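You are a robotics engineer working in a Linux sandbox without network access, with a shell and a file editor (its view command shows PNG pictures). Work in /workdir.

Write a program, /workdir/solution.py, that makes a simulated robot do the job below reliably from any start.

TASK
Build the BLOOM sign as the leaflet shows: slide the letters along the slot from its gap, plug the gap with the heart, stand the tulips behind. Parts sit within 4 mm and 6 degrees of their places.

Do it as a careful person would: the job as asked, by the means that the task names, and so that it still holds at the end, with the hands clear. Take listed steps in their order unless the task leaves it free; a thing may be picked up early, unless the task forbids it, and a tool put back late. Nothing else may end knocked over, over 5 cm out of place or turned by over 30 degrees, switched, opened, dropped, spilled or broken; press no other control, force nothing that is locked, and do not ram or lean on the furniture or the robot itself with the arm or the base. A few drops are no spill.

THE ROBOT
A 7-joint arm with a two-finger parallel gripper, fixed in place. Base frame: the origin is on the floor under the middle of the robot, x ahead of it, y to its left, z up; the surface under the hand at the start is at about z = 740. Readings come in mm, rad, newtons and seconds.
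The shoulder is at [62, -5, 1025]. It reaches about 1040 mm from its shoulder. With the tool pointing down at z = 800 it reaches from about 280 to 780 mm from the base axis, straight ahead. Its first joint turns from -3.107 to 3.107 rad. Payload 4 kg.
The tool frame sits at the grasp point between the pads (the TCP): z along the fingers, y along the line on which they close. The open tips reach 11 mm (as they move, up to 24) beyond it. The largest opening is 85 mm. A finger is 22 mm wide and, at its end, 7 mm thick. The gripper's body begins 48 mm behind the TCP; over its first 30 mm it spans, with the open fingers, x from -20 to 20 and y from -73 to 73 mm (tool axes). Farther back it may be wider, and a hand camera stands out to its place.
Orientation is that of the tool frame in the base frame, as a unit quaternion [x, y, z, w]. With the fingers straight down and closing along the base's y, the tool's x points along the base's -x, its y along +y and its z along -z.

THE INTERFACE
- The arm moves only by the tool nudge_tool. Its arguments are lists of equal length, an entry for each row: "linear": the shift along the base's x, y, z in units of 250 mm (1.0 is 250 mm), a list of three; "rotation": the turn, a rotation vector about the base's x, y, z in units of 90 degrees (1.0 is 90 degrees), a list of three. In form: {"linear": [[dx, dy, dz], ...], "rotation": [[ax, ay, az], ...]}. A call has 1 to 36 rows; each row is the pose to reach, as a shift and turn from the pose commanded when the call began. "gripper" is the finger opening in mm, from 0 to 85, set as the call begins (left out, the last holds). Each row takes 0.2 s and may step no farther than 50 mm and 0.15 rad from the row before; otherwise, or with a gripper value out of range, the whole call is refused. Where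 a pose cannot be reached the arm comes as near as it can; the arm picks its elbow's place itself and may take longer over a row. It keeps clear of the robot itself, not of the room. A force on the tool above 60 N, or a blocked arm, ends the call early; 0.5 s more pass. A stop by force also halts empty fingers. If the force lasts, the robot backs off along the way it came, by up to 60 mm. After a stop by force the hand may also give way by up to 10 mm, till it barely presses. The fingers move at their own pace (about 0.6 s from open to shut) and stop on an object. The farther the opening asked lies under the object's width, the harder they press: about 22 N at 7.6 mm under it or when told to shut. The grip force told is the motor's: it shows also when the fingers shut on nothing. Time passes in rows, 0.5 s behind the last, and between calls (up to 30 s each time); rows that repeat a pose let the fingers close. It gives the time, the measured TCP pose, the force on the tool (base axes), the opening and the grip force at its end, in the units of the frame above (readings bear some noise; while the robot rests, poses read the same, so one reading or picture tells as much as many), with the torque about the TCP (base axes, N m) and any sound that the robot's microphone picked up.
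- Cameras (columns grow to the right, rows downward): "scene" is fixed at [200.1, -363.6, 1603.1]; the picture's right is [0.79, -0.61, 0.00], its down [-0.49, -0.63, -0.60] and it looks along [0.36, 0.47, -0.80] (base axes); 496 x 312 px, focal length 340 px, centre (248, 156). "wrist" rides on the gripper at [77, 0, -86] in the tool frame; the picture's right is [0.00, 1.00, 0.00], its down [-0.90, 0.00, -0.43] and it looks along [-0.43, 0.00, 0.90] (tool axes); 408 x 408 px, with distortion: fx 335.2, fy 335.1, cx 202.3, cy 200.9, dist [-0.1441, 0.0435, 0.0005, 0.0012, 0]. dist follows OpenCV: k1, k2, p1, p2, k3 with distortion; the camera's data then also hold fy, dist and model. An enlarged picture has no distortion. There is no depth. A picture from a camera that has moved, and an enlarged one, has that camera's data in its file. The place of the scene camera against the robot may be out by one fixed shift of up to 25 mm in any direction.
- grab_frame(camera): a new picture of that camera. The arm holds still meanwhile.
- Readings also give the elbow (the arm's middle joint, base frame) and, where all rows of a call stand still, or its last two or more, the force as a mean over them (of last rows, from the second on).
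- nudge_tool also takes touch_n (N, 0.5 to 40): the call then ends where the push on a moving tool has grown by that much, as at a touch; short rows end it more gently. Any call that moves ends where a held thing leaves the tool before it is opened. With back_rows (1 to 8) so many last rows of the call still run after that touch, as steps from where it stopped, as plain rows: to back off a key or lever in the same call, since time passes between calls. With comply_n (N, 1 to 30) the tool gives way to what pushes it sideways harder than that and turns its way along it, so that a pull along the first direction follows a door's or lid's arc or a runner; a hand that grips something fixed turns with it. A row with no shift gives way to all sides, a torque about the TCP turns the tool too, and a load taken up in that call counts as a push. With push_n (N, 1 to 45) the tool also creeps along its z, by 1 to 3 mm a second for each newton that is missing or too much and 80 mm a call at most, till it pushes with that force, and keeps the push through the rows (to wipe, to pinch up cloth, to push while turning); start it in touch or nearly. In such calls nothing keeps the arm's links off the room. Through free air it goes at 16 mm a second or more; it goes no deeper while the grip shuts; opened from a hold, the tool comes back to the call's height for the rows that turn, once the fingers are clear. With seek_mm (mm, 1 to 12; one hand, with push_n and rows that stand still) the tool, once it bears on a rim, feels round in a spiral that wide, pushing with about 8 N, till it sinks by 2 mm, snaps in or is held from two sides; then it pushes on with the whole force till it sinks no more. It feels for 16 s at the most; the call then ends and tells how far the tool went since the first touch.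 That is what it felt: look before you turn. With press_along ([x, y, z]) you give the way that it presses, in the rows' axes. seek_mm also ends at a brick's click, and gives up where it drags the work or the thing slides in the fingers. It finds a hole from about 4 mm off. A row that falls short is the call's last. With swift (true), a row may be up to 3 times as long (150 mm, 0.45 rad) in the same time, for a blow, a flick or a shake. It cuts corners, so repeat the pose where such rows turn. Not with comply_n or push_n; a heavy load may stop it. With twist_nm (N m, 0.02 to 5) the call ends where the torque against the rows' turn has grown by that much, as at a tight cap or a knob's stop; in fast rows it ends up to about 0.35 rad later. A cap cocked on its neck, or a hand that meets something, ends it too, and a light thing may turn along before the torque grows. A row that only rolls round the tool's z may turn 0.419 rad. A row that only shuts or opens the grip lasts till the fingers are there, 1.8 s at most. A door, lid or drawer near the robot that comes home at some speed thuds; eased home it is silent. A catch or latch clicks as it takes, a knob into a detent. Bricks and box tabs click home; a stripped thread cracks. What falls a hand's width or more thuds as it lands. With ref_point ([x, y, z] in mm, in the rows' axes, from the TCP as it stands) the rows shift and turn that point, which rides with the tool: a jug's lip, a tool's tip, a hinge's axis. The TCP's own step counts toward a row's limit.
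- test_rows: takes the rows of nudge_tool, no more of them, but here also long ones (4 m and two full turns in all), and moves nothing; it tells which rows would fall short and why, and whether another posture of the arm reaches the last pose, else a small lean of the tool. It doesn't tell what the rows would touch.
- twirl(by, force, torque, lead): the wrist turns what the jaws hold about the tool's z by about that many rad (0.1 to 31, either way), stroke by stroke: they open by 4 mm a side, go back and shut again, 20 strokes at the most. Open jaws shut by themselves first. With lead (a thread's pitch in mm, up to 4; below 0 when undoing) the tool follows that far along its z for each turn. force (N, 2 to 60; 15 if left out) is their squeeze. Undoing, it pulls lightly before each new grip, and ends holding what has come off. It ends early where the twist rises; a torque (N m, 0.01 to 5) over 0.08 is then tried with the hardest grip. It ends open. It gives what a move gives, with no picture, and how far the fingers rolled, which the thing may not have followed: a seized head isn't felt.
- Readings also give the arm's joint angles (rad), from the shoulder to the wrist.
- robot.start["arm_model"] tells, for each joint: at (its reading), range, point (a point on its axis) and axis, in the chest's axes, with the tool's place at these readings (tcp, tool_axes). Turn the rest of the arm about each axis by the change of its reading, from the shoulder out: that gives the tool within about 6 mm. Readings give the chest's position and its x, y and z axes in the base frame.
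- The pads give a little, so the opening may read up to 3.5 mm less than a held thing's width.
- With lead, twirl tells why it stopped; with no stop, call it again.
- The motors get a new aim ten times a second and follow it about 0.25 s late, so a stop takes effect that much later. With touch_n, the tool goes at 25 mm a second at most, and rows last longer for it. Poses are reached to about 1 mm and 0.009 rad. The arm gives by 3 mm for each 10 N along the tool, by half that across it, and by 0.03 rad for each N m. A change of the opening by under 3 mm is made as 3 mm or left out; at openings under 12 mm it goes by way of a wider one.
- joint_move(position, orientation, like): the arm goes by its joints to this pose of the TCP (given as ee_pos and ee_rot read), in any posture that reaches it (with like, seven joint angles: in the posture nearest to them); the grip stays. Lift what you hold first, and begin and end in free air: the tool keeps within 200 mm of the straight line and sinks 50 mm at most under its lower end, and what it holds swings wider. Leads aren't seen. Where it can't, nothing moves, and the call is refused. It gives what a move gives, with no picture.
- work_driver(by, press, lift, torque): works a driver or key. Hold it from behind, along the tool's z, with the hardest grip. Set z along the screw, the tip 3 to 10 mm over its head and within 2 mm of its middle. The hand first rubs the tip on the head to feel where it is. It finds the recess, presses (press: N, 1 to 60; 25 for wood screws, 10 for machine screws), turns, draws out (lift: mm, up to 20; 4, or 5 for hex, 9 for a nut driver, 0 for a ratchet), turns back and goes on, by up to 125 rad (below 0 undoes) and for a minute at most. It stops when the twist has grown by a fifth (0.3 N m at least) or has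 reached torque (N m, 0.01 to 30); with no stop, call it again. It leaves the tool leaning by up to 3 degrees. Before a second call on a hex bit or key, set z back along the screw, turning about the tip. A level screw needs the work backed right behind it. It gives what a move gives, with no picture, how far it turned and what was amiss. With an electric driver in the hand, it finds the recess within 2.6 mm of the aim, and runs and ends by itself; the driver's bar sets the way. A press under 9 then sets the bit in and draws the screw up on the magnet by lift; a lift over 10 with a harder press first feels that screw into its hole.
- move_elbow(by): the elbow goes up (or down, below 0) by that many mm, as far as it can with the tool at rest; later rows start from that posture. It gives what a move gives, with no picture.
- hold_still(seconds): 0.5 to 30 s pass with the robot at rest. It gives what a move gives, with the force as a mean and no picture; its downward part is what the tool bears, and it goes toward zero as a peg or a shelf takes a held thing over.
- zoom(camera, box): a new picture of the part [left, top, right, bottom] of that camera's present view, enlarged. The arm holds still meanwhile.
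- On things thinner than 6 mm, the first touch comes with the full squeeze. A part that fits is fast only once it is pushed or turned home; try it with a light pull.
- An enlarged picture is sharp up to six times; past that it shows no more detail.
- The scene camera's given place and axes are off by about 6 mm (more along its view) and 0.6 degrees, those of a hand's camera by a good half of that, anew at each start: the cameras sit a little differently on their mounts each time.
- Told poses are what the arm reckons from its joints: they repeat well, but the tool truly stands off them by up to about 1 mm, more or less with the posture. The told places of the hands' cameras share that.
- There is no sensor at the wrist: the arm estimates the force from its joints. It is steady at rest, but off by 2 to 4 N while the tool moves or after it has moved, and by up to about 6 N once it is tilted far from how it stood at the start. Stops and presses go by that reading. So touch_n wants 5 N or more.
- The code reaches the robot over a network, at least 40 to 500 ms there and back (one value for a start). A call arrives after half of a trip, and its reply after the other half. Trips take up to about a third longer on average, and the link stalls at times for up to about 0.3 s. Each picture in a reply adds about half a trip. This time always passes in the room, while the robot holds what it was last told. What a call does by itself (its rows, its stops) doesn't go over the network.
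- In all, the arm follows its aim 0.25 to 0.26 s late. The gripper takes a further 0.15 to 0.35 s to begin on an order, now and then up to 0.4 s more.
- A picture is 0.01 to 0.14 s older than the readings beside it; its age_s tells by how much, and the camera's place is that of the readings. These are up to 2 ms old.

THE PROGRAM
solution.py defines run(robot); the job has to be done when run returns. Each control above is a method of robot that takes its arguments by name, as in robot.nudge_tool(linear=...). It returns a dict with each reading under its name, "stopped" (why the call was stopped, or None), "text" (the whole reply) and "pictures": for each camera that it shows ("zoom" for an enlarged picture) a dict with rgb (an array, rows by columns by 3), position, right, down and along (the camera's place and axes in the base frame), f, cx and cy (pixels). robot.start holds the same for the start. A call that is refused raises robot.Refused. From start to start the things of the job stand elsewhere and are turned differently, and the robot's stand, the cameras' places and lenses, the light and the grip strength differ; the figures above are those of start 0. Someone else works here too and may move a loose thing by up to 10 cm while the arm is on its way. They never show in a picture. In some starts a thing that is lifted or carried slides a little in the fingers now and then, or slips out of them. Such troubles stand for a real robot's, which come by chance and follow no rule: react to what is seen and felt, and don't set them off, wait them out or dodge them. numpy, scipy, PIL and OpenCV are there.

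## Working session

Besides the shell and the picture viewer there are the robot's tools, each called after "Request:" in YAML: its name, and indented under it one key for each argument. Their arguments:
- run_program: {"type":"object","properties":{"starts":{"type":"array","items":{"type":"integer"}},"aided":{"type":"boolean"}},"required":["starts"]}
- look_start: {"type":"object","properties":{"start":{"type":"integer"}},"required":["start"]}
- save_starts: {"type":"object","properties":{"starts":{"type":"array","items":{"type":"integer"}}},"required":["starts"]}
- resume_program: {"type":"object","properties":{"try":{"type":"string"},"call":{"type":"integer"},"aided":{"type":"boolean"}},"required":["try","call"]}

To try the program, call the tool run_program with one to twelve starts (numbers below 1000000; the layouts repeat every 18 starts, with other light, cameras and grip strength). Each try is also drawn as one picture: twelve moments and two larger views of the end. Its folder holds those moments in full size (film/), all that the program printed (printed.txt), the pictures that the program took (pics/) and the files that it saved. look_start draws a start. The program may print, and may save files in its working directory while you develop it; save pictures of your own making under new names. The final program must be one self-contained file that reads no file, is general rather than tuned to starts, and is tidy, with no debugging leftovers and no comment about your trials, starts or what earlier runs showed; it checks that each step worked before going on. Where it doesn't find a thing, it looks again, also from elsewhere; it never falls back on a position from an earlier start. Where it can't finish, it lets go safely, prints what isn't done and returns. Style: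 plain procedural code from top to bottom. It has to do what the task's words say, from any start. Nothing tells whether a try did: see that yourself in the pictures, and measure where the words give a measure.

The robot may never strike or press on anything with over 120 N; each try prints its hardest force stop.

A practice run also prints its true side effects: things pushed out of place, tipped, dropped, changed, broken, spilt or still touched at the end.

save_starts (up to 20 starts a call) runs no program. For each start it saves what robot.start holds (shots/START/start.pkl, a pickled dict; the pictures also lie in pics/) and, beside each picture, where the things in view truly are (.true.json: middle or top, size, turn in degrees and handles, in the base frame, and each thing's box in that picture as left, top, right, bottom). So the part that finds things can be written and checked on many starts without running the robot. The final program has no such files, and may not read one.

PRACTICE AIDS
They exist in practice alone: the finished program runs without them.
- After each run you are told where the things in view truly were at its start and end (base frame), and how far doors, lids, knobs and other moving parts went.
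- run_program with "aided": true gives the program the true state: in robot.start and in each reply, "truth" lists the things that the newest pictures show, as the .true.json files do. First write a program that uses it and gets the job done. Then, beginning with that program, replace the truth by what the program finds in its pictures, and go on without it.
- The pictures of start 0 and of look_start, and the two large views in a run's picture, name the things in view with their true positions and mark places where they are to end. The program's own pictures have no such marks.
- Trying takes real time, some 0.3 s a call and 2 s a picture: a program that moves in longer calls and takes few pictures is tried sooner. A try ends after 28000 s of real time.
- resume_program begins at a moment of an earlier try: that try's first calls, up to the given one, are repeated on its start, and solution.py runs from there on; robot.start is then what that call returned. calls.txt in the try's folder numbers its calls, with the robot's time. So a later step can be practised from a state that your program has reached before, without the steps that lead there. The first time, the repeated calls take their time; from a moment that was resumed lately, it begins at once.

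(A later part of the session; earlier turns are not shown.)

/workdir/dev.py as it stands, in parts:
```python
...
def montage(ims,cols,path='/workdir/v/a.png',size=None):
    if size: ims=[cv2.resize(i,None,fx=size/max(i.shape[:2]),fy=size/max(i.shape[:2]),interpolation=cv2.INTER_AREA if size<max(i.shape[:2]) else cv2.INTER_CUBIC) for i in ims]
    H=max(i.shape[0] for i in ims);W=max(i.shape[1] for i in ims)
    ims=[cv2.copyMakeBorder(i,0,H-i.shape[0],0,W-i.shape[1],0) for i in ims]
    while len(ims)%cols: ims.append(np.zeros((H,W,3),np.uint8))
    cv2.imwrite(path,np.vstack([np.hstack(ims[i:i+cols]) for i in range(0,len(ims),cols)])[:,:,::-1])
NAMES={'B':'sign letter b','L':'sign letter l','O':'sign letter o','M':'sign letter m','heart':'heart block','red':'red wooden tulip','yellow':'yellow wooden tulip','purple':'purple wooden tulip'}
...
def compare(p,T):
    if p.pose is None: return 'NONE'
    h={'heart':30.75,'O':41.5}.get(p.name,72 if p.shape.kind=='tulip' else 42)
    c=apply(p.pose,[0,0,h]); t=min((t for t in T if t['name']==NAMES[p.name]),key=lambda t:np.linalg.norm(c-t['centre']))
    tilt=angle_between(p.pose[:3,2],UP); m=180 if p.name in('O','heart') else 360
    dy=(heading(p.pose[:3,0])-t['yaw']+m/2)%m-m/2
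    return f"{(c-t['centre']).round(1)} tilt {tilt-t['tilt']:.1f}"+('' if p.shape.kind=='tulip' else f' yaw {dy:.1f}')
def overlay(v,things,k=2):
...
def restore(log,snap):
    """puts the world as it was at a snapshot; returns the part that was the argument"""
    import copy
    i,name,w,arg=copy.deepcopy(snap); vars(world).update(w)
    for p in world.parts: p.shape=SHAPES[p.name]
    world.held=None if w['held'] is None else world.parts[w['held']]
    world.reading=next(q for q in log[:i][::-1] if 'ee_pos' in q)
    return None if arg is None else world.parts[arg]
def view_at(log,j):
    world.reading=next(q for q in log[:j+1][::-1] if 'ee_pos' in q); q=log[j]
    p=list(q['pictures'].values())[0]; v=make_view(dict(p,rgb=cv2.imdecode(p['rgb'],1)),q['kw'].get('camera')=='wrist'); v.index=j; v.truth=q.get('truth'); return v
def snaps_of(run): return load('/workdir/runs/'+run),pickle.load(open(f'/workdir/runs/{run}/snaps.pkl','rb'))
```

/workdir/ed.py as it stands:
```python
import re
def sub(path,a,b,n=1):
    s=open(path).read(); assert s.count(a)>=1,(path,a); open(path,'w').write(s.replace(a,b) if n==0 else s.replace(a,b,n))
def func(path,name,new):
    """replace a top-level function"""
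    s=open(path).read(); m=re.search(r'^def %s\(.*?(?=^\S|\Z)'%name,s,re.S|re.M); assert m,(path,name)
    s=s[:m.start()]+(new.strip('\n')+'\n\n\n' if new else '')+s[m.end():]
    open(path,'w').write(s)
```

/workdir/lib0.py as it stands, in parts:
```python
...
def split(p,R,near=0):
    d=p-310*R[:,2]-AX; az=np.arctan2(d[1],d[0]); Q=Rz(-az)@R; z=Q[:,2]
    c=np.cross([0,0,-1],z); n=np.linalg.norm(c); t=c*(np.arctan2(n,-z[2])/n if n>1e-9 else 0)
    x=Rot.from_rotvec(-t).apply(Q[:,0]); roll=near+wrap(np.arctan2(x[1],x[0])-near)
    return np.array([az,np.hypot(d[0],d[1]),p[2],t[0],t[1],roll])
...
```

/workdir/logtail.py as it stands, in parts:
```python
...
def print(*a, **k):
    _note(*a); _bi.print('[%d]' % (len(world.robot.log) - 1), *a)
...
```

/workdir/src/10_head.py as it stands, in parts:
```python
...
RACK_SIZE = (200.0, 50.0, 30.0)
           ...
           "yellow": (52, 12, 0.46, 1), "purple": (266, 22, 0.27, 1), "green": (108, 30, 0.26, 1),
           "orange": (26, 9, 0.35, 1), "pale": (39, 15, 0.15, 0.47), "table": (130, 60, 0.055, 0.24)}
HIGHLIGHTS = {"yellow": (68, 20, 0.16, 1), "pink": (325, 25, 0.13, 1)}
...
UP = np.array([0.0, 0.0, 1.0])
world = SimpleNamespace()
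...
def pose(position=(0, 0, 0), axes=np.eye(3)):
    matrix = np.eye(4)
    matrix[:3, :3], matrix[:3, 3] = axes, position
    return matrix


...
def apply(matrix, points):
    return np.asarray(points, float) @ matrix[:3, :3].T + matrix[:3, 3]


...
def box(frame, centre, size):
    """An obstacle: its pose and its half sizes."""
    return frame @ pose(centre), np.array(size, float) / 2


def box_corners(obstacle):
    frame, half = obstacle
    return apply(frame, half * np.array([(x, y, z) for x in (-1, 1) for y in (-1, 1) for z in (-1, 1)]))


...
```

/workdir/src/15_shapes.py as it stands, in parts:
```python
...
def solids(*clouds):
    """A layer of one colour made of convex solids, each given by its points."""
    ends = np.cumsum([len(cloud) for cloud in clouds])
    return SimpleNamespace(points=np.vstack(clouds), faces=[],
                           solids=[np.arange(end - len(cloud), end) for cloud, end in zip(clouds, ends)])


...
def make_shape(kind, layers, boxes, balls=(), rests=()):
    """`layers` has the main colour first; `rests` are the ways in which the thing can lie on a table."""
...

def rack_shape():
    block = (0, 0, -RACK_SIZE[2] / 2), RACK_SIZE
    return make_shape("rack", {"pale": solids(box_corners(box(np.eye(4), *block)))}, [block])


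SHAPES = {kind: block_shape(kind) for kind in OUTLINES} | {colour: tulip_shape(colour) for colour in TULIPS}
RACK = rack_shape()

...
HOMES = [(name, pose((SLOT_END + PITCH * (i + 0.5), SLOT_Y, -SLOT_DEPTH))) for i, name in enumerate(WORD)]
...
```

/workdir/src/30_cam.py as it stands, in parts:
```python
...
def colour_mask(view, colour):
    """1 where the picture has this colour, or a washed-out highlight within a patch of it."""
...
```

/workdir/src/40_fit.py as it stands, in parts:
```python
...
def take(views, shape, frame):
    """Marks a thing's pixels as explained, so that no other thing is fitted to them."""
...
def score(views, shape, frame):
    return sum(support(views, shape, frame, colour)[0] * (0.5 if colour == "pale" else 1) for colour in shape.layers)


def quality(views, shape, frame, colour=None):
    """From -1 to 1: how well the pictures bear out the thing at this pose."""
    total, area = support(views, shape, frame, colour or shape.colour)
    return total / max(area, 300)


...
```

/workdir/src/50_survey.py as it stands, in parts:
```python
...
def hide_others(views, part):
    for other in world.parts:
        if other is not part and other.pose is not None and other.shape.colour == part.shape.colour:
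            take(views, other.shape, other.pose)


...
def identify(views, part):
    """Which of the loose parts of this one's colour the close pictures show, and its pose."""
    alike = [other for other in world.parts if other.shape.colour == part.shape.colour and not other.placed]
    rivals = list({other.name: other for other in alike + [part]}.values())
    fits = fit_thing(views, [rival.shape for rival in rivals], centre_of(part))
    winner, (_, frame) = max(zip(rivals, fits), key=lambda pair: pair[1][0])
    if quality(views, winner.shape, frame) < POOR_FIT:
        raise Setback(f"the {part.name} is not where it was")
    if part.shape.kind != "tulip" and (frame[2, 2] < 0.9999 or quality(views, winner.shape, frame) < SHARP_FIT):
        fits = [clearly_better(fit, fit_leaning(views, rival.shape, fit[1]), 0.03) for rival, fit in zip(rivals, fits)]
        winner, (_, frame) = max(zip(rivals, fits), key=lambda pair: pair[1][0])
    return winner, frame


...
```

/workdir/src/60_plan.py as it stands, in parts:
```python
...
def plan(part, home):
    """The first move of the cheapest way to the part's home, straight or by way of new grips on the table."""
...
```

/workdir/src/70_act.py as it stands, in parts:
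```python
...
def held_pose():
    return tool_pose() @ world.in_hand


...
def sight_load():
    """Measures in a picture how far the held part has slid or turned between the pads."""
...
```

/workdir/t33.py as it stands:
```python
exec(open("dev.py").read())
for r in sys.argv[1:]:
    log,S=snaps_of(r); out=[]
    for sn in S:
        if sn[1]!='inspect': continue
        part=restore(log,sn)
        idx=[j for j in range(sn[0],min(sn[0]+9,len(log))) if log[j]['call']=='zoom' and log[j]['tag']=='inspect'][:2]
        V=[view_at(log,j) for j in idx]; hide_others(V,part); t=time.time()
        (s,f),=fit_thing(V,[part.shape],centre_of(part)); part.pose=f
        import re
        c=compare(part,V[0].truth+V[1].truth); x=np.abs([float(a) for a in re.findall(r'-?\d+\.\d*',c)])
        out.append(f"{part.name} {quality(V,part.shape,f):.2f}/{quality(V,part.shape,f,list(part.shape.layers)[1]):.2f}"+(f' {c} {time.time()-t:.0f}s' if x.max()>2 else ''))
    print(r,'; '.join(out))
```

Request:
run_program:
  starts: [1,3,9,8,11,13,14,17,20,30]
  aided: true

```text
start 1: the program ran to its end; ended at 1223 s after 483 calls; force stops 0; side effects: none; picture: runs/021_start1/film.png
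truly, at the start (base frame, mm): sign letter b middle [90.0, -606.0, 782.0], turned -128.0 degrees; sign letter l middle [119.0, -667.0, 782.0], turned -161.0 degrees; sign letter o middle [623.0, -332.0, 781.0], turned -106.0 degrees; sign letter o middle [486.0, -301.0, 781.0], turned 34.0 degrees; sign letter m middle [190.0, -744.0, 782.0], turned -164.0 degrees; heart block middle [554.0, -177.0, 771.0], turned 90.0 degrees; red wooden tulip middle [375.0, -631.0, 818.0], turned -135.0 degrees; yellow wooden tulip middle [557.0, -454.0, 756.0], turned 48.0 degrees; purple wooden tulip middle [514.0, -487.0, 751.0], turned -105.0 degrees; slotted sign plinth middle [339.0, -495.0, 755.0], turned -135.0 degrees
truly, at the end (base frame, mm): sign letter b middle [430.0, -380.0, 794.0], turned -135.0 degrees; sign letter l middle [390.0, -420.0, 794.0], turned -135.0 degrees; sign letter o middle [311.0, -499.0, 793.0], turned 45.0 degrees; sign letter o middle [351.0, -459.0, 793.0], turned -135.0 degrees; sign letter m middle [271.0, -538.0, 794.0], turned -135.0 degrees; heart block middle [229.0, -580.0, 783.0], turned 45.0 degrees; red wooden tulip middle [438.0, -431.0, 820.0], turned 21.0 degrees; yellow wooden tulip middle [357.0, -511.0, 820.0], turned -48.0 degrees; purple wooden tulip middle [276.0, -593.0, 820.0], turned -3.0 degrees; slotted sign plinth middle [340.0, -494.0, 755.0], turned -135.0 degrees; drying block middle [424.0, -580.0, 755.0], turned -135.0 degrees
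[215]  stopped in row 16: the held thing left the tool; the commanded pose is [481.7, -362.3, 925.4]
[215] Setback: the heart has left the fingers
[483] The sign is built.
[483] rims 3 parks 3 tilts [2, 0, 2] real 2255

start 3: the program ran to its end; ended at 796 s after 345 calls; force stops 0; side effects: none; picture: runs/021_start3/film.png
truly, at the start (base frame, mm): sign letter b middle [267.0, -685.0, 782.0], turned 66.0 degrees; sign letter l middle [194.0, -479.0, 782.0], turned 41.0 degrees; sign letter o middle [676.0, -90.0, 781.0], turned -125.0 degrees; sign letter o middle [514.0, -191.0, 781.0], turned -52.0 degrees; sign letter m middle [428.0, -682.0, 782.0], turned -131.0 degrees; heart block middle [661.0, -251.0, 771.0], turned 119.0 degrees; red wooden tulip middle [417.0, -576.0, 818.0], turned -128.0 degrees; yellow wooden tulip middle [361.0, -249.0, 751.0], turned 73.0 degrees; purple wooden tulip middle [460.0, -521.0, 818.0], turned -128.0 degrees; slotted sign plinth middle [410.0, -424.0, 755.0], turned -135.0 degrees; drying block middle [459.0, -518.0, 755.0], turned -128.0 degrees
truly, at the end (base frame, mm): sign letter b middle [500.0, -309.0, 794.0], turned -135.0 degrees; sign letter l middle [461.0, -349.0, 794.0], turned -135.0 degrees; sign letter o middle [421.0, -388.0, 793.0], turned 45.0 degrees; sign letter o middle [382.0, -428.0, 793.0], turned 45.0 degrees; sign letter m middle [342.0, -466.0, 794.0], turned -135.0 degrees; heart block middle [299.0, -509.0, 783.0], turned 45.0 degrees; red wooden tulip middle [508.0, -359.0, 820.0], turned 20.0 degrees; yellow wooden tulip middle [429.0, -438.0, 820.0], turned 5.0 degrees; purple wooden tulip middle [350.0, -521.0, 820.0], turned 19.0 degrees; slotted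 sign plinth middle [411.0, -424.0, 755.0], turned -135.0 degrees; drying block middle [459.0, -518.0, 755.0], turned -128.0 degrees
[275]  stopped in row 10: the held thing left the tool; the commanded pose is [252.8, -413.4, 1025.3]
[275]  thud
[275] Setback: the arm did not get where it was sent
[277] Setback: the yellow has left the fingers
[345] The sign is built.
[345] rims 1 parks 2 tilts [3, 2, 2] real 1375

start 9: the program ran to its end; ended at 773 s after 354 calls; force stops 0; side effects: none; picture: runs/021_start9/film.png
truly, at the start (base frame, mm): sign letter b middle [490.0, -467.0, 782.0], turned 129.0 degrees; sign letter l middle [504.0, -300.0, 782.0], turned 155.0 degrees; sign letter o middle [483.0, 243.0, 781.0], turned -137.0 degrees; sign letter o middle [590.0, 268.0, 781.0], turned 127.0 degrees; sign letter m middle [726.0, -296.0, 782.0], turned -71.0 degrees; heart block middle [672.0, 221.0, 771.0], turned -153.0 degrees; red wooden tulip middle [710.0, -200.0, 756.0], turned 103.0 degrees; yellow wooden tulip middle [711.0, 64.0, 751.0], turned -69.0 degrees; purple wooden tulip middle [712.0, -61.0, 818.0], turned -90.0 degrees; slotted sign plinth middle [590.0, -60.0, 755.0], turned -90.0 degrees; drying block middle [710.0, -60.0, 755.0], turned -90.0 degrees
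truly, at the end (base frame, mm): sign letter b middle [572.0, 85.0, 794.0], turned -90.0 degrees; sign letter l middle [572.0, 29.0, 794.0], turned -90.0 degrees; sign letter o middle [572.0, -83.0, 793.0], turned 90.0 degrees; sign letter o middle [573.0, -27.0, 793.0], turned -90.0 degrees; sign letter m middle [572.0, -138.0, 794.0], turned -90.0 degrees; heart block middle [572.0, -198.0, 783.0], turned 90.0 degrees; red wooden tulip middle [614.0, 55.0, 820.0], turned 51.0 degrees; yellow wooden tulip middle [615.0, -61.0, 820.0], turned -148.0 degrees; purple wooden tulip middle [612.0, -173.0, 820.0], turned 46.0 degrees; slotted sign plinth middle [590.0, -59.0, 755.0], turned -90.0 degrees; drying block middle [710.0, -60.0, 755.0], turned -90.0 degrees
[239] Setback: the red is not rightly between the fingers
[354] The sign is built.
[354] rims 3 parks 2 tilts [2, 2, 2] real 1556

start 8: the program ran to its end; ended at 612 s after 287 calls; force stops 0; side effects: none; picture: runs/021_start8/film.png
truly, at the start (base frame, mm): sign letter b middle [633.0, -350.0, 782.0], turned -31.0 degrees; sign letter l middle [507.0, -218.0, 782.0], turned -67.0 degrees; sign letter o middle [508.0, 367.0, 781.0], turned -39.0 degrees; sign letter o middle [481.0, 256.0, 781.0], turned 76.0 degrees; sign letter m middle [661.0, -272.0, 782.0], turned -63.0 degrees; heart block middle [608.0, 429.0, 771.0], turned -22.0 degrees; red wooden tulip middle [723.0, -130.0, 751.0], turned -124.0 degrees; yellow wooden tulip middle [694.0, 88.0, 818.0], turned -84.0 degrees; purple wooden tulip middle [701.0, 19.0, 818.0], turned -84.0 degrees; slotted sign plinth middle [590.0, 40.0, 755.0], turned -90.0 degrees; drying block middle [699.0, 19.0, 755.0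], turned -84.0 degrees
truly, at the end (base frame, mm): sign letter b middle [573.0, 185.0, 794.0], turned -90.0 degrees; sign letter l middle [573.0, 129.0, 794.0], turned -90.0 degrees; sign letter o middle [573.0, 73.0, 793.0], turned 90.0 degrees; sign letter o middle [572.0, 18.0, 793.0], turned -90.0 degrees; sign letter m middle [572.0, -38.0, 794.0], turned -90.0 degrees; heart block middle [573.0, -98.0, 783.0], turned 90.0 degrees; red wooden tulip middle [614.0, 153.0, 820.0], turned -172.0 degrees; yellow wooden tulip middle [616.0, 42.0, 820.0], turned 36.0 degrees; purple wooden tulip middle [617.0, -71.0, 820.0], turned -42.0 degrees; slotted sign plinth middle [591.0, 41.0, 755.0], turned -90.0 degrees; drying block middle [699.0, 19.0, 755.0], turned -84.0 degrees
[287] The sign is built.
[287] rims 0 parks 1 tilts [0, 2, 3] real 1099

start 11: the program ran to its end; ended at 590 s after 284 calls; force stops 0; side effects: none; picture: runs/021_start11/film.png
truly, at the start (base frame, mm): sign letter b middle [51.0, -653.0, 782.0], turned -161.0 degrees; sign letter l middle [129.0, -617.0, 782.0], turned -162.0 degrees; sign letter o middle [697.0, -150.0, 781.0], turned -98.0 degrees; sign letter o middle [590.0, -131.0, 781.0], turned -123.0 degrees; sign letter m middle [176.0, -688.0, 782.0], turned -169.0 degrees; heart block middle [285.0, -429.0, 771.0], turned -108.0 degrees; red wooden tulip middle [411.0, -596.0, 818.0], turned -135.0 degrees; yellow wooden tulip middle [537.0, -463.0, 751.0], turned 43.0 degrees; purple wooden tulip middle [460.0, -547.0, 818.0], turned -135.0 degrees; slotted sign plinth middle [375.0, -460.0, 755.0], turned -135.0 degrees; drying block middle [460.0, -544.0, 755.0], turned -135.0 degrees
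truly, at the end (base frame, mm): sign letter b middle [465.0, -345.0, 794.0], turned -135.0 degrees; sign letter l middle [425.0, -384.0, 794.0], turned -135.0 degrees; sign letter o middle [346.0, -462.0, 793.0], turned 45.0 degrees; sign letter o middle [386.0, -423.0, 793.0], turned 45.0 degrees; sign letter m middle [307.0, -502.0, 794.0], turned -135.0 degrees; heart block middle [264.0, -546.0, 783.0], turned -135.0 degrees; red wooden tulip middle [470.0, -398.0, 820.0], turned 27.0 degrees; yellow wooden tulip middle [392.0, -476.0, 820.0], turned 134.0 degrees; purple wooden tulip middle [313.0, -555.0, 820.0], turned 175.0 degrees; slotted sign plinth middle [376.0, -459.0, 755.0], turned -135.0 degrees; drying block middle [460.0, -544.0, 755.0], turned -135.0 degrees
[284] The sign is built.
[284] rims 0 parks 1 tilts [2, 0, 0] real 1077

start 13: the program ran to its end; ended at 605 s after 278 calls; force stops 0; side effects: none; picture: runs/021_start13/film.png
truly, at the start (base frame, mm): sign letter b middle [642.0, -310.0, 782.0], turned 84.0 degrees; sign letter l middle [506.0, -270.0, 782.0], turned -68.0 degrees; sign letter o middle [604.0, 365.0, 781.0], turned -80.0 degrees; sign letter o middle [465.0, 226.0, 781.0], turned -122.0 degrees; sign letter m middle [662.0, -215.0, 782.0], turned 125.0 degrees; heart block middle [679.0, 405.0, 771.0], turned 111.0 degrees; red wooden tulip middle [694.0, -102.0, 751.0], turned 25.0 degrees; yellow wooden tulip middle [680.0, 135.0, 818.0], turned -83.0 degrees; purple wooden tulip middle [689.0, 65.0, 818.0], turned -83.0 degrees; slotted sign plinth middle [590.0, 40.0, 755.0], turned -90.0 degrees; drying block middle [687.0, 66.0, 755.0], turned -83.0 degrees
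truly, at the end (base frame, mm): sign letter b middle [572.0, 185.0, 794.0], turned -90.0 degrees; sign letter l middle [572.0, 129.0, 794.0], turned -90.0 degrees; sign letter o middle [573.0, 73.0, 793.0], turned -90.0 degrees; sign letter o middle [573.0, 18.0, 793.0], turned 90.0 degrees; sign letter m middle [572.0, -38.0, 794.0], turned -90.0 degrees; heart block middle [572.0, -100.0, 783.0], turned -90.0 degrees; red wooden tulip middle [614.0, 153.0, 820.0], turned -177.0 degrees; yellow wooden tulip middle [614.0, 43.0, 820.0], turned 38.0 degrees; purple wooden tulip middle [614.0, -68.0, 820.0], turned 46.0 degrees; slotted sign plinth middle [590.0, 41.0, 755.0], turned -90.0 degrees; drying block middle [686.0, 66.0, 755.0], turned -83.0 degrees
[278] The sign is built.
[278] rims 3 parks 1 tilts [0, 2, 3] real 1115

start 14: the program ran to its end; ended at 803 s after 375 calls; force stops 0; side effects: none; picture: runs/021_start14/film.png
truly, at the start (base frame, mm): sign letter b middle [680.0, -468.0, 782.0], turned 84.0 degrees; sign letter l middle [604.0, -380.0, 782.0], turned 77.0 degrees; sign letter o middle [565.0, 301.0, 781.0], turned 109.0 degrees; sign letter o middle [426.0, 81.0, 781.0], turned -82.0 degrees; sign letter m middle [663.0, -344.0, 782.0], turned -102.0 degrees; heart block middle [655.0, 312.0, 771.0], turned 36.0 degrees; red wooden tulip middle [731.0, -104.0, 751.0], turned -41.0 degrees; yellow wooden tulip middle [765.0, 95.0, 818.0], turned -105.0 degrees; purple wooden tulip middle [747.0, 28.0, 818.0], turned -105.0 degrees; slotted sign plinth middle [590.0, -60.0, 755.0], turned -90.0 degrees
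truly, at the end (base frame, mm): sign letter b middle [573.0, 85.0, 794.0], turned -90.0 degrees; sign letter l middle [572.0, 29.0, 794.0], turned -90.0 degrees; sign letter o middle [573.0, -27.0, 793.0], turned -90.0 degrees; sign letter o middle [572.0, -82.0, 793.0], turned 90.0 degrees; sign letter m middle [572.0, -138.0, 794.0], turned -90.0 degrees; heart block middle [573.0, -200.0, 783.0], turned -90.0 degrees; red wooden tulip middle [614.0, 53.0, 820.0], turned 151.0 degrees; yellow wooden tulip middle [614.0, -57.0, 820.0], turned 45.0 degrees; purple wooden tulip middle [613.0, -169.0, 820.0], turned 62.0 degrees; slotted sign plinth middle [590.0, -59.0, 755.0], turned -90.0 degrees; drying block middle [745.0, 29.0, 755.0], turned -105.0 degrees
[320]  stopped in row 3: the held thing left the tool; the commanded pose is  [464.6, -102.5, 800.3]
[320] Setback: the red has left the fingers
[375] The sign is built.
[375] rims 6 parks 1 tilts [0, 2, 3] real 1449

start 17: the program ran to its end; ended at 567 s after 284 calls; force stops 0; side effects: none; picture: runs/021_start17/film.png
truly, at the start (base frame, mm): sign letter b middle [53.0, -648.0, 782.0], turned -160.0 degrees; sign letter l middle [140.0, -575.0, 782.0], turned -106.0 degrees; sign letter o middle [731.0, -49.0, 781.0], turned 63.0 degrees; sign letter o middle [579.0, -124.0, 781.0], turned -133.0 degrees; sign letter m middle [240.0, -677.0, 782.0], turned -124.0 degrees; heart block middle [679.0, -266.0, 771.0], turned -23.0 degrees; red wooden tulip middle [453.0, -563.0, 818.0], turned -133.0 degrees; yellow wooden tulip middle [549.0, -461.0, 818.0], turned -133.0 degrees; purple wooden tulip middle [501.0, -512.0, 818.0], turned -133.0 degrees; slotted sign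 plinth middle [410.0, -424.0, 755.0], turned -135.0 degrees
truly, at the end (base frame, mm): sign letter b middle [500.0, -309.0, 794.0], turned -135.0 degrees; sign letter l middle [461.0, -348.0, 794.0], turned -135.0 degrees; sign letter o middle [420.0, -387.0, 793.0], turned -135.0 degrees; sign letter o middle [381.0, -427.0, 793.0], turned 45.0 degrees; sign letter m middle [342.0, -466.0, 794.0], turned -135.0 degrees; heart block middle [298.0, -510.0, 783.0], turned -135.0 degrees; red wooden tulip middle [507.0, -361.0, 820.0], turned 15.0 degrees; yellow wooden tulip middle [427.0, -440.0, 820.0], turned -7.0 degrees; purple wooden tulip middle [346.0, -521.0, 820.0], turned 12.0 degrees; slotted sign plinth middle [410.0, -423.0, 755.0], turned -135.0 degrees; drying block middle [498.0, -510.0, 755.0], turned -134.0 degrees
[284] The sign is built.
[284] rims 3 parks 0 tilts [0, 0, 2] real 1009

start 20: the program ran to its end; ended at 677 s after 324 calls; force stops 0; side effects: none; picture: runs/021_start20/film.png
truly, at the start (base frame, mm): sign letter b middle [748.0, -298.0, 782.0], turned -50.0 degrees; sign letter l middle [533.0, -237.0, 782.0], turned 26.0 degrees; sign letter o middle [655.0, 344.0, 781.0], turned 118.0 degrees; sign letter o middle [463.0, 360.0, 781.0], turned -101.0 degrees; sign letter m middle [691.0, -205.0, 782.0], turned 105.0 degrees; heart block middle [605.0, 440.0, 771.0], turned -26.0 degrees; red wooden tulip middle [690.0, -94.0, 751.0], turned 48.0 degrees; yellow wooden tulip middle [712.0, 109.0, 818.0], turned -90.0 degrees; purple wooden tulip middle [712.0, 39.0, 818.0], turned -90.0 degrees; slotted sign plinth middle [590.0, 40.0, 755.0], turned -90.0 degrees; drying block middle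 [710.0, 40.0, 755.0], turned -90.0 degrees; sign leaflet middle [901.0, 264.0, 873.0], turned -92.0 degrees
truly, at the end (base frame, mm): sign letter b middle [572.0, 185.0, 794.0], turned -90.0 degrees; sign letter l middle [572.0, 129.0, 794.0], turned -90.0 degrees; sign letter o middle [571.0, 18.0, 793.0], turned -90.0 degrees; sign letter o middle [572.0, 73.0, 793.0], turned 90.0 degrees; sign letter m middle [572.0, -38.0, 794.0], turned -90.0 degrees; heart block middle [571.0, -100.0, 783.0], turned 90.0 degrees; red wooden tulip middle [613.0, 153.0, 820.0], turned -171.0 degrees; yellow wooden tulip middle [614.0, 41.0, 820.0], turned 30.0 degrees; purple wooden tulip middle [613.0, -71.0, 820.0], turned -50.0 degrees; slotted sign plinth middle [590.0, 41.0, 755.0], turned -90.0 degrees; drying block middle [710.0, 40.0, 755.0], turned -90.0 degrees
[324] The sign is built.
[324] rims 6 parks 1 tilts [0, 0, 0] real 1186

start 30: the program ran to its end; ended at 628 s after 314 calls; force stops 0; side effects: none; picture: runs/021_start30/film.png
truly, at the start (base frame, mm): sign letter b middle [512.0, -610.0, 782.0], turned 10.0 degrees; sign letter l middle [555.0, -407.0, 782.0], turned -89.0 degrees; sign letter o middle [631.0, 253.0, 781.0], turned -170.0 degrees; sign letter o middle [489.0, 176.0, 781.0], turned 66.0 degrees; sign letter m middle [666.0, -367.0, 782.0], turned -19.0 degrees; heart block middle [625.0, 160.0, 771.0], turned -26.0 degrees; red wooden tulip middle [753.0, -267.0, 751.0], turned -139.0 degrees; yellow wooden tulip middle [722.0, -36.0, 818.0], turned -79.0 degrees; purple wooden tulip middle [735.0, -105.0, 818.0], turned -79.0 degrees
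truly, at the end (base frame, mm): sign letter b middle [571.0, 35.0, 794.0], turned -90.0 degrees; sign letter l middle [572.0, -21.0, 794.0], turned -90.0 degrees; sign letter o middle [571.0, -77.0, 793.0], turned -90.0 degrees; sign letter o middle [571.0, -132.0, 793.0], turned -90.0 degrees; sign letter m middle [571.0, -188.0, 794.0], turned -90.0 degrees; heart block middle [571.0, -250.0, 783.0], turned -90.0 degrees; red wooden tulip middle [614.0, 3.0, 820.0], turned -180.0 degrees; yellow wooden tulip middle [614.0, -109.0, 820.0], turned 53.0 degrees; purple wooden tulip middle [613.0, -220.0, 820.0], turned 65.0 degrees; slotted sign plinth middle [590.0, -109.0, 755.0], turned -90.0 degrees; drying block middle [733.0, -104.0, 755.0], turned -79.0 degrees
[314] The sign is built.
[314] rims 5 parks 1 tilts [0, 0, 2] real 1180
```

```bash
cd /workdir; for s in 1 3 9 14; do echo == $s; grep -v "take_hold [BLOM] \|slide_home" runs/021_start$s/notes.txt | cut -c1-130; done; grep -h "lower_into\|feel" runs/021_start{20,30,17}/notes.txt | cut -c1-30 | tr '\n' ';'
```

```text
== 1
[60] survey_pictures search
[60] take_stock B L O O M heart red yellow purple
[102] lower_into short 1.7 F [-0.4, 0.2, 2.6]
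[133] lower_into short 1.6 F [0.1, 0.4, 1.9]
[164] lower_into short 2.0 F [-0.2, 1.1, 1.5]
[213] take_hold heart w 14.0 s 42 tilt 0
 stopped in row 16: the held thing left the tool; the commanded pose is [481.7, -362.3, 925.4]
Setback: the heart has left the fingers
[238] take_stock B* L* O* O* M* heart red yellow purple
[246] inspect heart err[-10.0, -17.7, 0.8] tilt 85.0/82 dyaw -52.3
[246] plan_drag heart [110.0, 0.0, 0.0] [0.0, 0.0, -1.0]
[300] survey_pictures search
[300] take_stock B* L* O* O* M* heart red yellow purple
[308] inspect heart err[-11.0, -20.2, 0.1] tilt 89.6/97 dyaw -44.4
[308] plan_drag heart [55.0, 95.0, 0.0] [0.0, 0.0, -1.0]
[336] take_stock B* L* O* O* M* heart red yellow purple
[346] take_hold heart w 62.1 s 12 tilt 47
[353] set_down ok
[363] take_hold heart w 14.0 s 42 tilt 0
[386] take_hold red w 31.3 s 124 tilt 22
[408] take_hold yellow w 8.1 s 82 tilt 6
[415] set_down ok
[426] take_hold yellow w 31.5 s 124 tilt 54
[450] take_hold purple w 8.1 s 54 tilt 0
[457] set_down ok
[468] take_hold purple w 31.5 s 124 tilt 53
[472] sight_load purple moved [-5.7, 0.0, 3.1] turned 3 err[-2.2, -1.6, -0.1] tilt 2.9/0
[475] sight_tip moved [6.4, 0.4, -3.6] err[0.5, -0.7, -0.3] tilt 3.4/3
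[481] confirm purple err[3.0, 2.9, 0.2] tilt 0.0/2
The sign is built.
rims 3 parks 3 tilts [2, 0, 2] real 2255
== 3
[34] take_stock B L O O M heart red yellow purple
[52] lower_into short -1.9 F [-1.0, 0.6, 0.6]
[73] sight_load L moved [-2.9, 0.4, 5.7] turned 5 err[-0.9, 0.4, -1.3] tilt 5.1/4 dyaw -0.2
[98] sight_load O moved [-0.0, 0.4, 5.0] turned 0 err[-1.5, -0.5, 0.3] tilt 0.2/0 dyaw 0.0
[181] take_hold heart w 14.0 s 42 tilt 0
[184] sight_load heart moved [-0.0, -0.2, 4.6] turned 0 err[-1.1, -0.3, 0.5] tilt 0.1/0 dyaw -0.3
[208] take_hold purple w 31.2 s 124 tilt 22
[212] sight_load purple moved [-5.2, -2.3, 2.5] turned 3 err[0.3, 1.4, -0.9] tilt 3.2/2
[215] sight_tip moved [4.3, -1.1, -1.8] err[-0.1, -0.3, -0.8] tilt 2.4/3
[233] take_hold red w 31.2 s 124 tilt 22
[236] sight_load red moved [-5.5, -0.3, 2.3] turned 3 err[1.5, 1.2, 0.5] tilt 3.1/0
[239] sight_tip moved [5.4, 0.3, -2.3] err[-0.2, -0.5, -0.6] tilt 2.9/4
[245] confirm red err[-1.0, -2.6, -0.5] tilt 0.0/3
[255] take_hold yellow w 8.1 s 82 tilt 1
[262] set_down ok
[273] take_hold yellow w 31.2 s 124 tilt 53
 stopped in row 10: the held thing left the tool; the commanded pose is [252.8, -413.4, 1025.3]
 thud
Setback: the arm did not get where it was sent
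Setback: the yellow has left the fingers
[302] take_stock B* L* O* O* M* heart* red* yellow purple*
[312] take_hold yellow w 7.5 s 82 tilt 1
[319] set_down ok
[330] take_hold yellow w 31.2 s 124 tilt 54
[334] sight_load yellow moved [-5.6, -0.2, 3.1] turned 3 err[0.9, 1.6, 0.6] tilt 2.7/0
[337] sight_tip moved [4.3, -0.4, -2.5] err[-0.0, -0.3, 0.4] tilt 2.2/3
[343] confirm yellow err[-1.7, -2.6, -0.5] tilt 0.0/2
The sign is built.
rims 1 parks 2 tilts [3, 2, 2] real 1375
== 9
[34] take_stock B L O O M heart red yellow purple
[58] lower_into short 21.3 F [-1.2, 0.5, 1.6]
[59] feel_into short 21.4
[62] sight_load B moved [-0.1, -0.0, 21.1] turned 0 err[0.9, 0.9, -0.8] tilt 0.4/1 dyaw 0.0
[188] take_hold heart w 14.1 s 42 tilt 0
[209] take_hold purple w 31.7 s 124 tilt 22
[225] lower_into short 1.8 F [-1.3, -0.8, 1.3]
[228] confirm purple err[2.5, 3.8, -0.9] tilt 0.0/2
Setback: the red is not rightly between the fingers
[264] take_stock B* L* O* O* M* heart* red yellow purple*
[274] take_hold yellow w 31.2 s 124 tilt 1
[281] set_down ok
[291] take_hold yellow w 31.2 s 124 tilt 54
[295] sight_load yellow moved [-5.9, -9.4, 2.4] turned 5 err[-0.7, 5.4, -0.9] tilt 5.3/4
[298] sight_tip moved [5.5, -0.7, -3.1] err[-0.4, 2.6, -2.7] tilt 2.8/3
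[301] lower_into short 20.4 F [-1.1, -1.1, -0.2]
[311] confirm yellow err[-0.9, 3.5, -0.9] tilt 0.0/2
[321] take_hold red w 31.7 s 124 tilt 23
[328] set_down ok
[339] take_hold red w 31.2 s 124 tilt 54
The sign is built.
rims 3 parks 2 tilts [2, 2, 2] real 1556
== 14
[60] survey_pictures search
[60] take_stock B L O O M heart red yellow purple
[75] sight_load B moved [1.5, 1.1, 3.4] turned 0 err[-1.4, -2.6, 1.5] tilt 0.2/1 dyaw -0.1
[79] lower_into short 2.0 F [-0.2, -1.6, 1.3]
[159] lower_into short 1.6 F [-0.6, -1.3, 2.6]
[202] take_hold heart w 14.0 s 42 tilt 0
[205] sight_load heart moved [0.0, 1.0, 6.0] turned 0 err[-0.9, 0.8, -0.3] tilt 0.4/1 dyaw 0.2
[222] take_hold purple w 30.8 s 124 tilt 22
[235] confirm purple err[0.1, -1.5, 0.1] tilt 0.0/3
[245] take_hold yellow w 31.6 s 124 tilt 22
[248] sight_load yellow moved [-12.0, -2.0, 8.4] turned 7 err[-2.0, 7.1, -0.9] tilt 6.9/2
[251] sight_tip moved [13.2, -0.9, -5.0] err[-0.8, 1.7, -2.1] tilt 6.8/6
[255] lower_into short 20.5 F [-0.6, -1.6, 1.2]
[267] lower_into short 22.0 F [-0.8, -0.4, 2.7]
[273] lower_into short 21.8 F [0.0, -2.3, 0.4]
[279] lower_into short 22.2 F [-1.3, 0.3, 2.0]
[283] sight_load yellow moved [-1.7, 0.0, 1.0] turned 1 err[-1.7, 3.1, -0.9] tilt 0.9/1
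[302] take_hold red w 8.0 s 82 tilt 1
[305] sight_load red moved [0.0, -0.6, -4.9] turned 0 err[-0.8, -1.8, 4.5] tilt 84.2/84
[308] set_down ok
[319] take_hold red w 31.6 s 124 tilt 54
 stopped in row 3: the held thing left the tool; the commanded pose is  [464.6, -102.5, 800.3]
Setback: the red has left the fingers
[345] take_stock B* L* O* O* M* heart* red yellow* purple*
[356] take_hold red w 31.2 s 124 tilt 53
The sign is built.
rims 6 parks 1 tilts [0, 2, 3] real 1449
[80] lower_into short 3.7 F [-;[105] lower_into short -2.3 F ;[129] lower_into short -1.8 F ;[188] lower_into short -2.5 F ;[217] lower_into short -1.9 F ;[242] lower_into short 21.3 F ;[76] lower_into short -1.6 F [;[208] lower_into short 21.5 F ;[216] lower_into short 22.1 F ;[222] lower_into short 21.9 F ;[228] lower_into short 22.1 F ;[87] lower_into short 1.7 F [0;[112] lower_into short 17.4 F ;[113] feel_into short -0.5;[274] lower_into short 21.9 F ;
```

```bash
cd /workdir; cat > t36.py <<'EOF'
exec(open("dev.py").read())
ims=[]
for a in sys.argv[1:]:
    r,k=a.split(':'); log,S=snaps_of(r); sn=[s for s in S if s[1]=='inspect' and s[0]<=int(k)][-1]
    part=restore(log,sn)
    idx=[j for j in range(sn[0],int(k)+1) if log[j]['call']=='zoom']
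    world.overview=[view_at(log,j) for j in range(sn[0]) if log[j]['call']=='grab_frame' and log[j]['tag']=='survey_pictures'][-11:]
    V=[view_at(log,j) for j in idx]; hide_others(V,part); t=time.time()
    w,f=identify(V,part); w.pose=f
    print(r,part.name,w.name,compare(w,V[0].truth+V[1].truth),f'{quality(V,w.shape,f):.2f} {quality(V,w.shape,f,list(w.shape.layers)[1]):.2f} {time.time()-t:.0f}s')
    for v in V:
        im=overlay(v,[(w.shape,f)],1); m=colour_mask(v,'pale')>0; im[m]=im[m]*.5+(0,0,127); m=colour_mask(v,w.shape.colour)>0; im[m]=im[m]*.5+(127,127,127); ims.append(im)
    home=next(h for n,h in HOMES if n==w.name); s=plan(w,home); print(s.cost,s.parks,s.take[:3,2],s.grip.width,s.grip.point)
montage(ims,4,size=360)
EOF
python t36.py 021_start1:246 021_start1:308 021_start1:340
```

```text
021_start1 heart heart [ -9.9 -17.8   0.7] tilt 3.4 yaw -53.0 0.86 0.57 5s
inf False [-0.93 -0.37 -0.08] 14.0 [ 0.  0. 42.]
021_start1 heart heart [-11.1 -20.    0.3] tilt -7.5 yaw -44.3 0.68 0.26 3s
inf False [-0.79 -0.61 -0.01] 14.0 [ 0.  0. 42.]
021_start1 heart heart [1.2 0.3 0.7] tilt -0.4 yaw -0.1 0.94 0.39 2s
16.03770096035539 True [ 0.08  0.72 -0.69] 62 [ 0.  0. 12.]
```

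View /workdir/v/a.png

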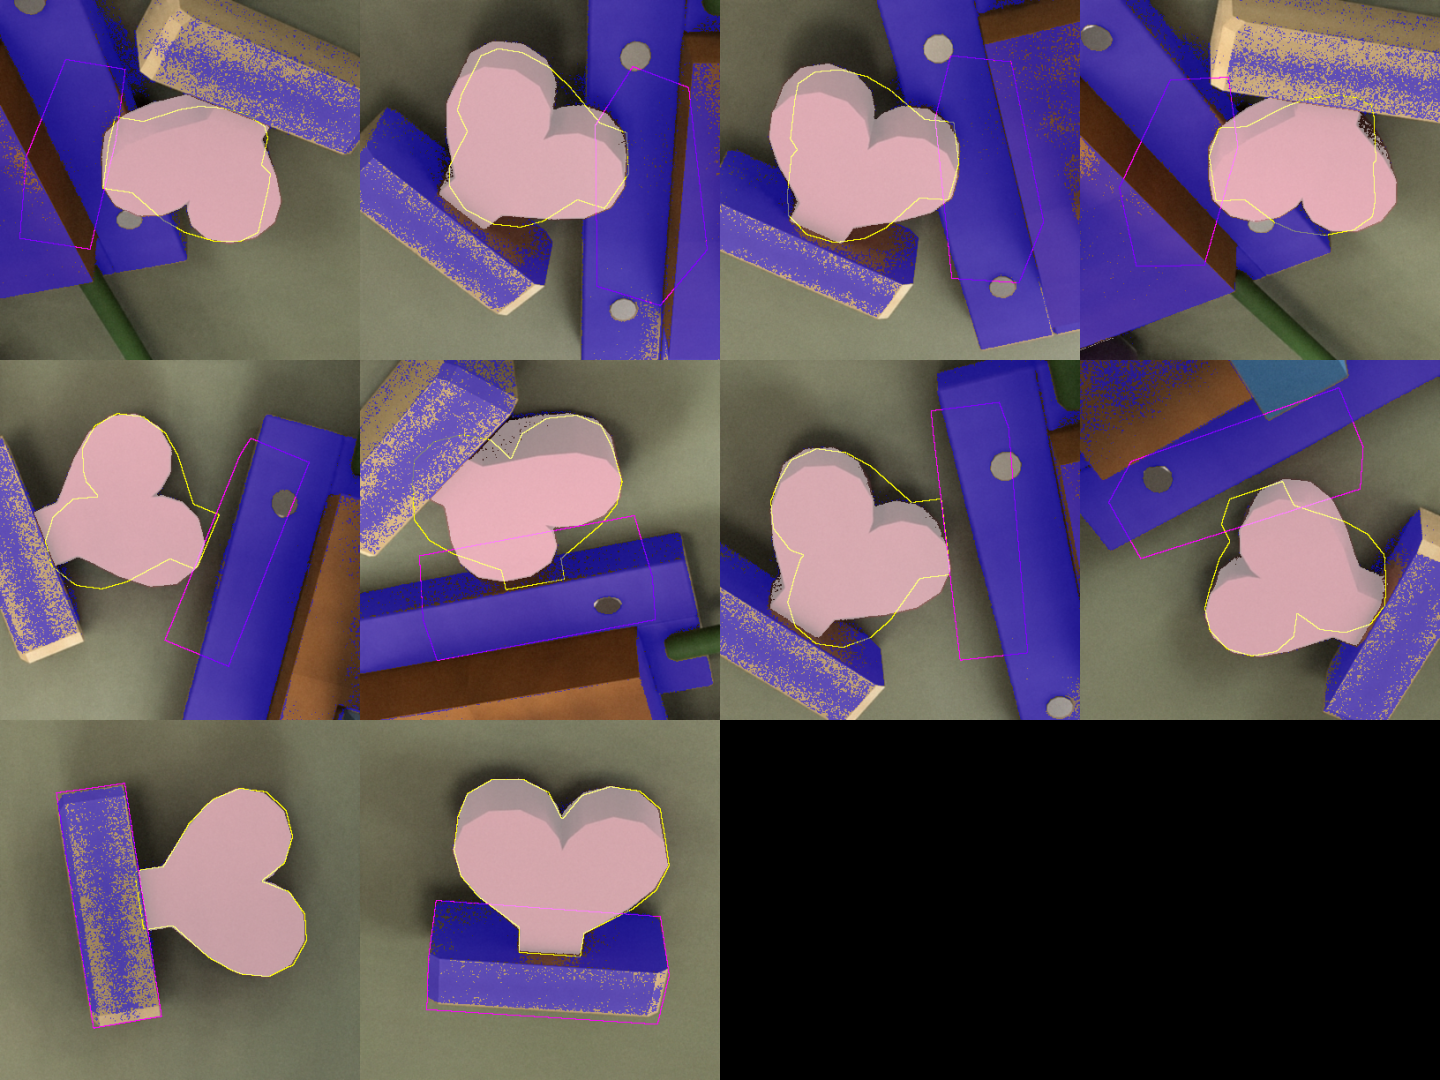

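```bash
cd /workdir; cat > /tmp/e.py <<'EOF'
import sys; sys.path.insert(0,'/workdir')
from ed import *
sub('src/10_head.py','"pale": (39, 15, 0.15, 0.47)','"pale": (44, 20, 0.14, 0.47)')
func('src/15_shapes.py','rack_shape','''def slab_shape(size):
    """A block of pale wood, from the middle of its top."""
    block = (0, 0, -size[2] / 2), size
    return make_shape("slab", {"pale": solids(box_corners(box(np.eye(4), *block)))}, [block])
''')
sub('src/15_shapes.py','RACK = rack_shape()','RACK = slab_shape(RACK_SIZE)')
sub('src/50_survey.py','''    """Which of the loose parts of this one's colour the close pictures show, and its pose."""
''','''    """Which of the loose parts of this one's colour the close pictures show, and its pose."""
    for frame, half in world.furniture:
        take(views, slab_shape(2 * half), frame @ pose(half * UP))
''')
EOF
python /tmp/e.py; python t36.py 021_start1:246 021_start1:308 021_start1:340 015_start3:103 015_start9:150; sed -i 's/(s,f),=fit_thing(V,\[part.shape\],centre_of(part)); part.pose=f/w,f=identify(V,part); n=part.name; part=w; part.pose=f/; s/x.max()>2 else/x.max()>2 or n!=part.name else/' t33.py; python t33.py 021_start1 021_start3 021_start9 021_start8 021_start11 > /tmp/a.txt & python t33.py 021_start13 021_start14 021_start17 021_start20 021_start30 > /tmp/b.txt; wait; cat /tmp/a.txt /tmp/b.txt
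```

```text
021_start1 heart heart [ 1.  -0.5 -0. ] tilt -1.3 yaw 0.0 0.83 0.67 6s
30.52558828750469 True [ 0.   -0.23 -0.97] 62 [ 0.  0. 12.]
021_start1 heart heart [1.2 0.1 0.7] tilt -0.4 yaw -0.2 0.88 0.75 5s
26.541818681192535 True [ 0.01  0.04 -1.  ] 62 [ 0.  0. 12.]
021_start1 heart heart [1.2 0.3 0.7] tilt -0.4 yaw -0.2 0.94 0.75 3s
16.03770096035539 True [ 0.08  0.72 -0.69] 62 [ 0.  0. 12.]
015_start3 L L [-0.  -0.3 -0.7] tilt -1.6 yaw -0.2 0.94 0.07 7s
19.818979563712983 True [-0.2   0.26 -0.94] 56 [ 0.  0. 12.]
015_start9 O O [ 1.   1.4 -0.3] tilt -0.6 yaw -0.1 0.97 0.68 6s
28.461488507685925 True [ 0.03  0.   -1.  ] 56 [ 0.  0. 12.]
021_start1 B 0.92/-0.04; L 0.94/-0.14; O 0.95/0.51; O 0.96/0.37; M 0.95/-0.24; heart 0.94/0.66; heart 0.85/0.68; heart 0.82/0.87; heart 0.94/0.75; heart 0.94/0.59; red 0.71/0.62; yellow 0.80/0.85; yellow 0.71/0.81; purple 0.70/0.86; purple 0.76/0.79
021_start3 B 0.96/0.03; L 0.93/0.30; O 0.94/0.53; O 0.93/0.56; M 0.95/0.08; heart 0.93/0.67; purple 0.79/0.61; red 0.71/0.58; yellow 0.81/0.79; yellow 0.73/0.82; yellow 0.75/0.79; yellow 0.76/0.82
021_start9 B 0.94/0.52; L 0.91/0.49; O 0.93/0.54; O 0.93/0.58; M 0.92/0.39; heart 0.93/0.69; purple 0.76/0.56 [ 0.3  3.  -1.3] tilt -0.0 0s; red 0.78/0.84; yellow 0.80/0.87; yellow 0.76/0.75; red 0.77/0.83; red 0.73/0.74
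021_start8 B 0.90/0.45; L 0.91/0.44; O 0.94/0.54; O 0.94/0.59; M 0.93/0.45; heart 0.94/0.55; yellow 0.78/0.60; purple 0.77/0.59; red 0.80/0.82; red 0.74/0.74
021_start11 B 0.95/0.40; L 0.87/0.45; O 0.94/0.57; O 0.95/0.49; M 0.93/0.41; heart 0.81/0.63; red 0.81/0.59; purple 0.76/0.58; yellow 0.86/0.82; yellow 0.71/0.83
021_start13 B 0.94/0.49; L 0.90/0.46; O 0.94/0.57; O 0.92/0.61; M 0.92/0.52; heart 0.94/0.68; yellow 0.81/0.56; purple 0.75/0.52 [-0.7 -2.9 -0.5] tilt 0.3 0s; red 0.83/0.80; red 0.73/0.75
021_start14 B 0.95/0.48; L 0.93/0.40; O 0.95/0.56; O 0.95/0.56; M 0.93/0.41; heart 0.94/0.69; purple 0.78/0.60; yellow 0.80/0.63; red 0.73/0.78; red 0.71/0.83; red 0.77/0.81
021_start17 B 0.95/0.47; L 0.91/0.48; O 0.94/0.49; O 0.93/0.60; M 0.93/0.42; heart 0.94/0.69; yellow 0.82/0.58; red 0.80/0.58; purple 0.75/0.57
021_start20 B 0.96/-0.02; L 0.92/0.42; O 0.93/0.58; O 0.94/0.48; M 0.94/0.03; heart 0.89/0.53; yellow 0.82/0.57; purple 0.79/0.61 [  0.1 -10.9  -0.1] tilt 6.7 0s; red 0.77/0.74; red 0.74/0.75
021_start30 B 0.94/0.44; L 0.92/0.44; O 0.93/0.60; O 0.93/0.60; M 0.92/0.48; heart 0.95/0.71; yellow 0.83/0.59; purple 0.78/0.57; red 0.81/0.81; red 0.71/0.79
```

```bash
cd /workdir; grep -h "inspect" runs/021_start*/notes.txt; cat > t37.py <<'EOF'
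exec(open("dev.py").read())
ims=[]
for r in sys.argv[1:]:
    log,S=snaps_of(r)
    for sn in S:
        if sn[1]!='sight_load': continue
        restore(log,sn)
        if world.held.shape.kind!='tulip' or not world.grip.final: continue
        v=view_at(log,sn[0]); look=lambda: v
        before=held_pose(); sight_load(); after=held_pose()
        t=[t for t in v.truth if t['name']==NAMES[world.held.name]][0]
        e=lambda p: np.linalg.norm(apply(p,[0,0,72])-t['centre'])
        f=lambda p: f"{e(p):.1f}/{score([v],world.held.shape,p):.0f}"
        print(r[9:],sn[0],f(before),f(after),end=' | ')
        if e(after)>2.6:
            im=overlay(v,[(world.held.shape,after)],2)[40:720,208:608]; m=cv2.resize(colour_mask(v,'green'),None,fx=2,fy=2)[40:720,208:608]>0; im[m]=im[m]*.7+(0,70,70); cv2.putText(im,f'{r[9:]} {sn[0]}',(5,15),0,.5,(255,255,255)); ims.append(im)
montage(ims,6,size=500)
EOF
python t37.py 021_start{1,3,9,8,11,13,14,17,20,30}
```

```text
[246] inspect heart err[-10.0, -17.7, 0.8] tilt 85.0/82 dyaw -52.3
[308] inspect heart err[-11.0, -20.2, 0.1] tilt 89.6/97 dyaw -44.4
[254] inspect purple err[-0.0, -4.5, 0.1] tilt 2.5/2
1 389 0.6/961 1.6/1024 | 1 430 0.3/922 1.1/951 | 1 472 0.8/802 2.8/818 | 3 212 2.0/1070 1.7/1133 | 3 236 0.8/1099 2.0/1105 | 3 334 1.0/1075 1.9/1083 | 9 213 1.2/1120 2.1/1130 | 9 295 5.1/861 5.5/1219 | 9 343 1.3/1158 1.8/1173 | 8 200 0.9/1097 1.9/1169 | 8 229 0.9/1182 1.0/1186 | 8 275 0.5/1095 1.4/1111 | 11 200 0.8/1147 2.1/1246 | 11 225 1.7/916 4.2/935 | 11 266 1.9/1058 2.6/1102 | 13 199 1.3/896 11.1/1037 | 13 227 0.2/938 4.9/999 | 13 267 0.6/933 1.5/996 | 14 225 0.3/940 1.8/1008 | 14 248 3.1/953 7.4/1113 | 14 283 2.9/1123 3.6/1137 | 14 360 1.0/979 2.0/1066 | 17 211 0.6/1152 1.8/1172 | 17 241 1.7/1138 2.1/1153 | 17 264 1.6/1085 1.8/1117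 | 20 235 1.5/1184 0.8/1251 | 20 263 0.6/1251 0.4/1260 | 20 310 1.0/1149 0.7/1173 | 30 200 2.2/1125 6.8/1217 | 30 232 0.4/1209 3.1/1229 | 30 255 1.3/1125 2.7/1152 | 30 302 2.2/1049 2.2/1104 | 
```

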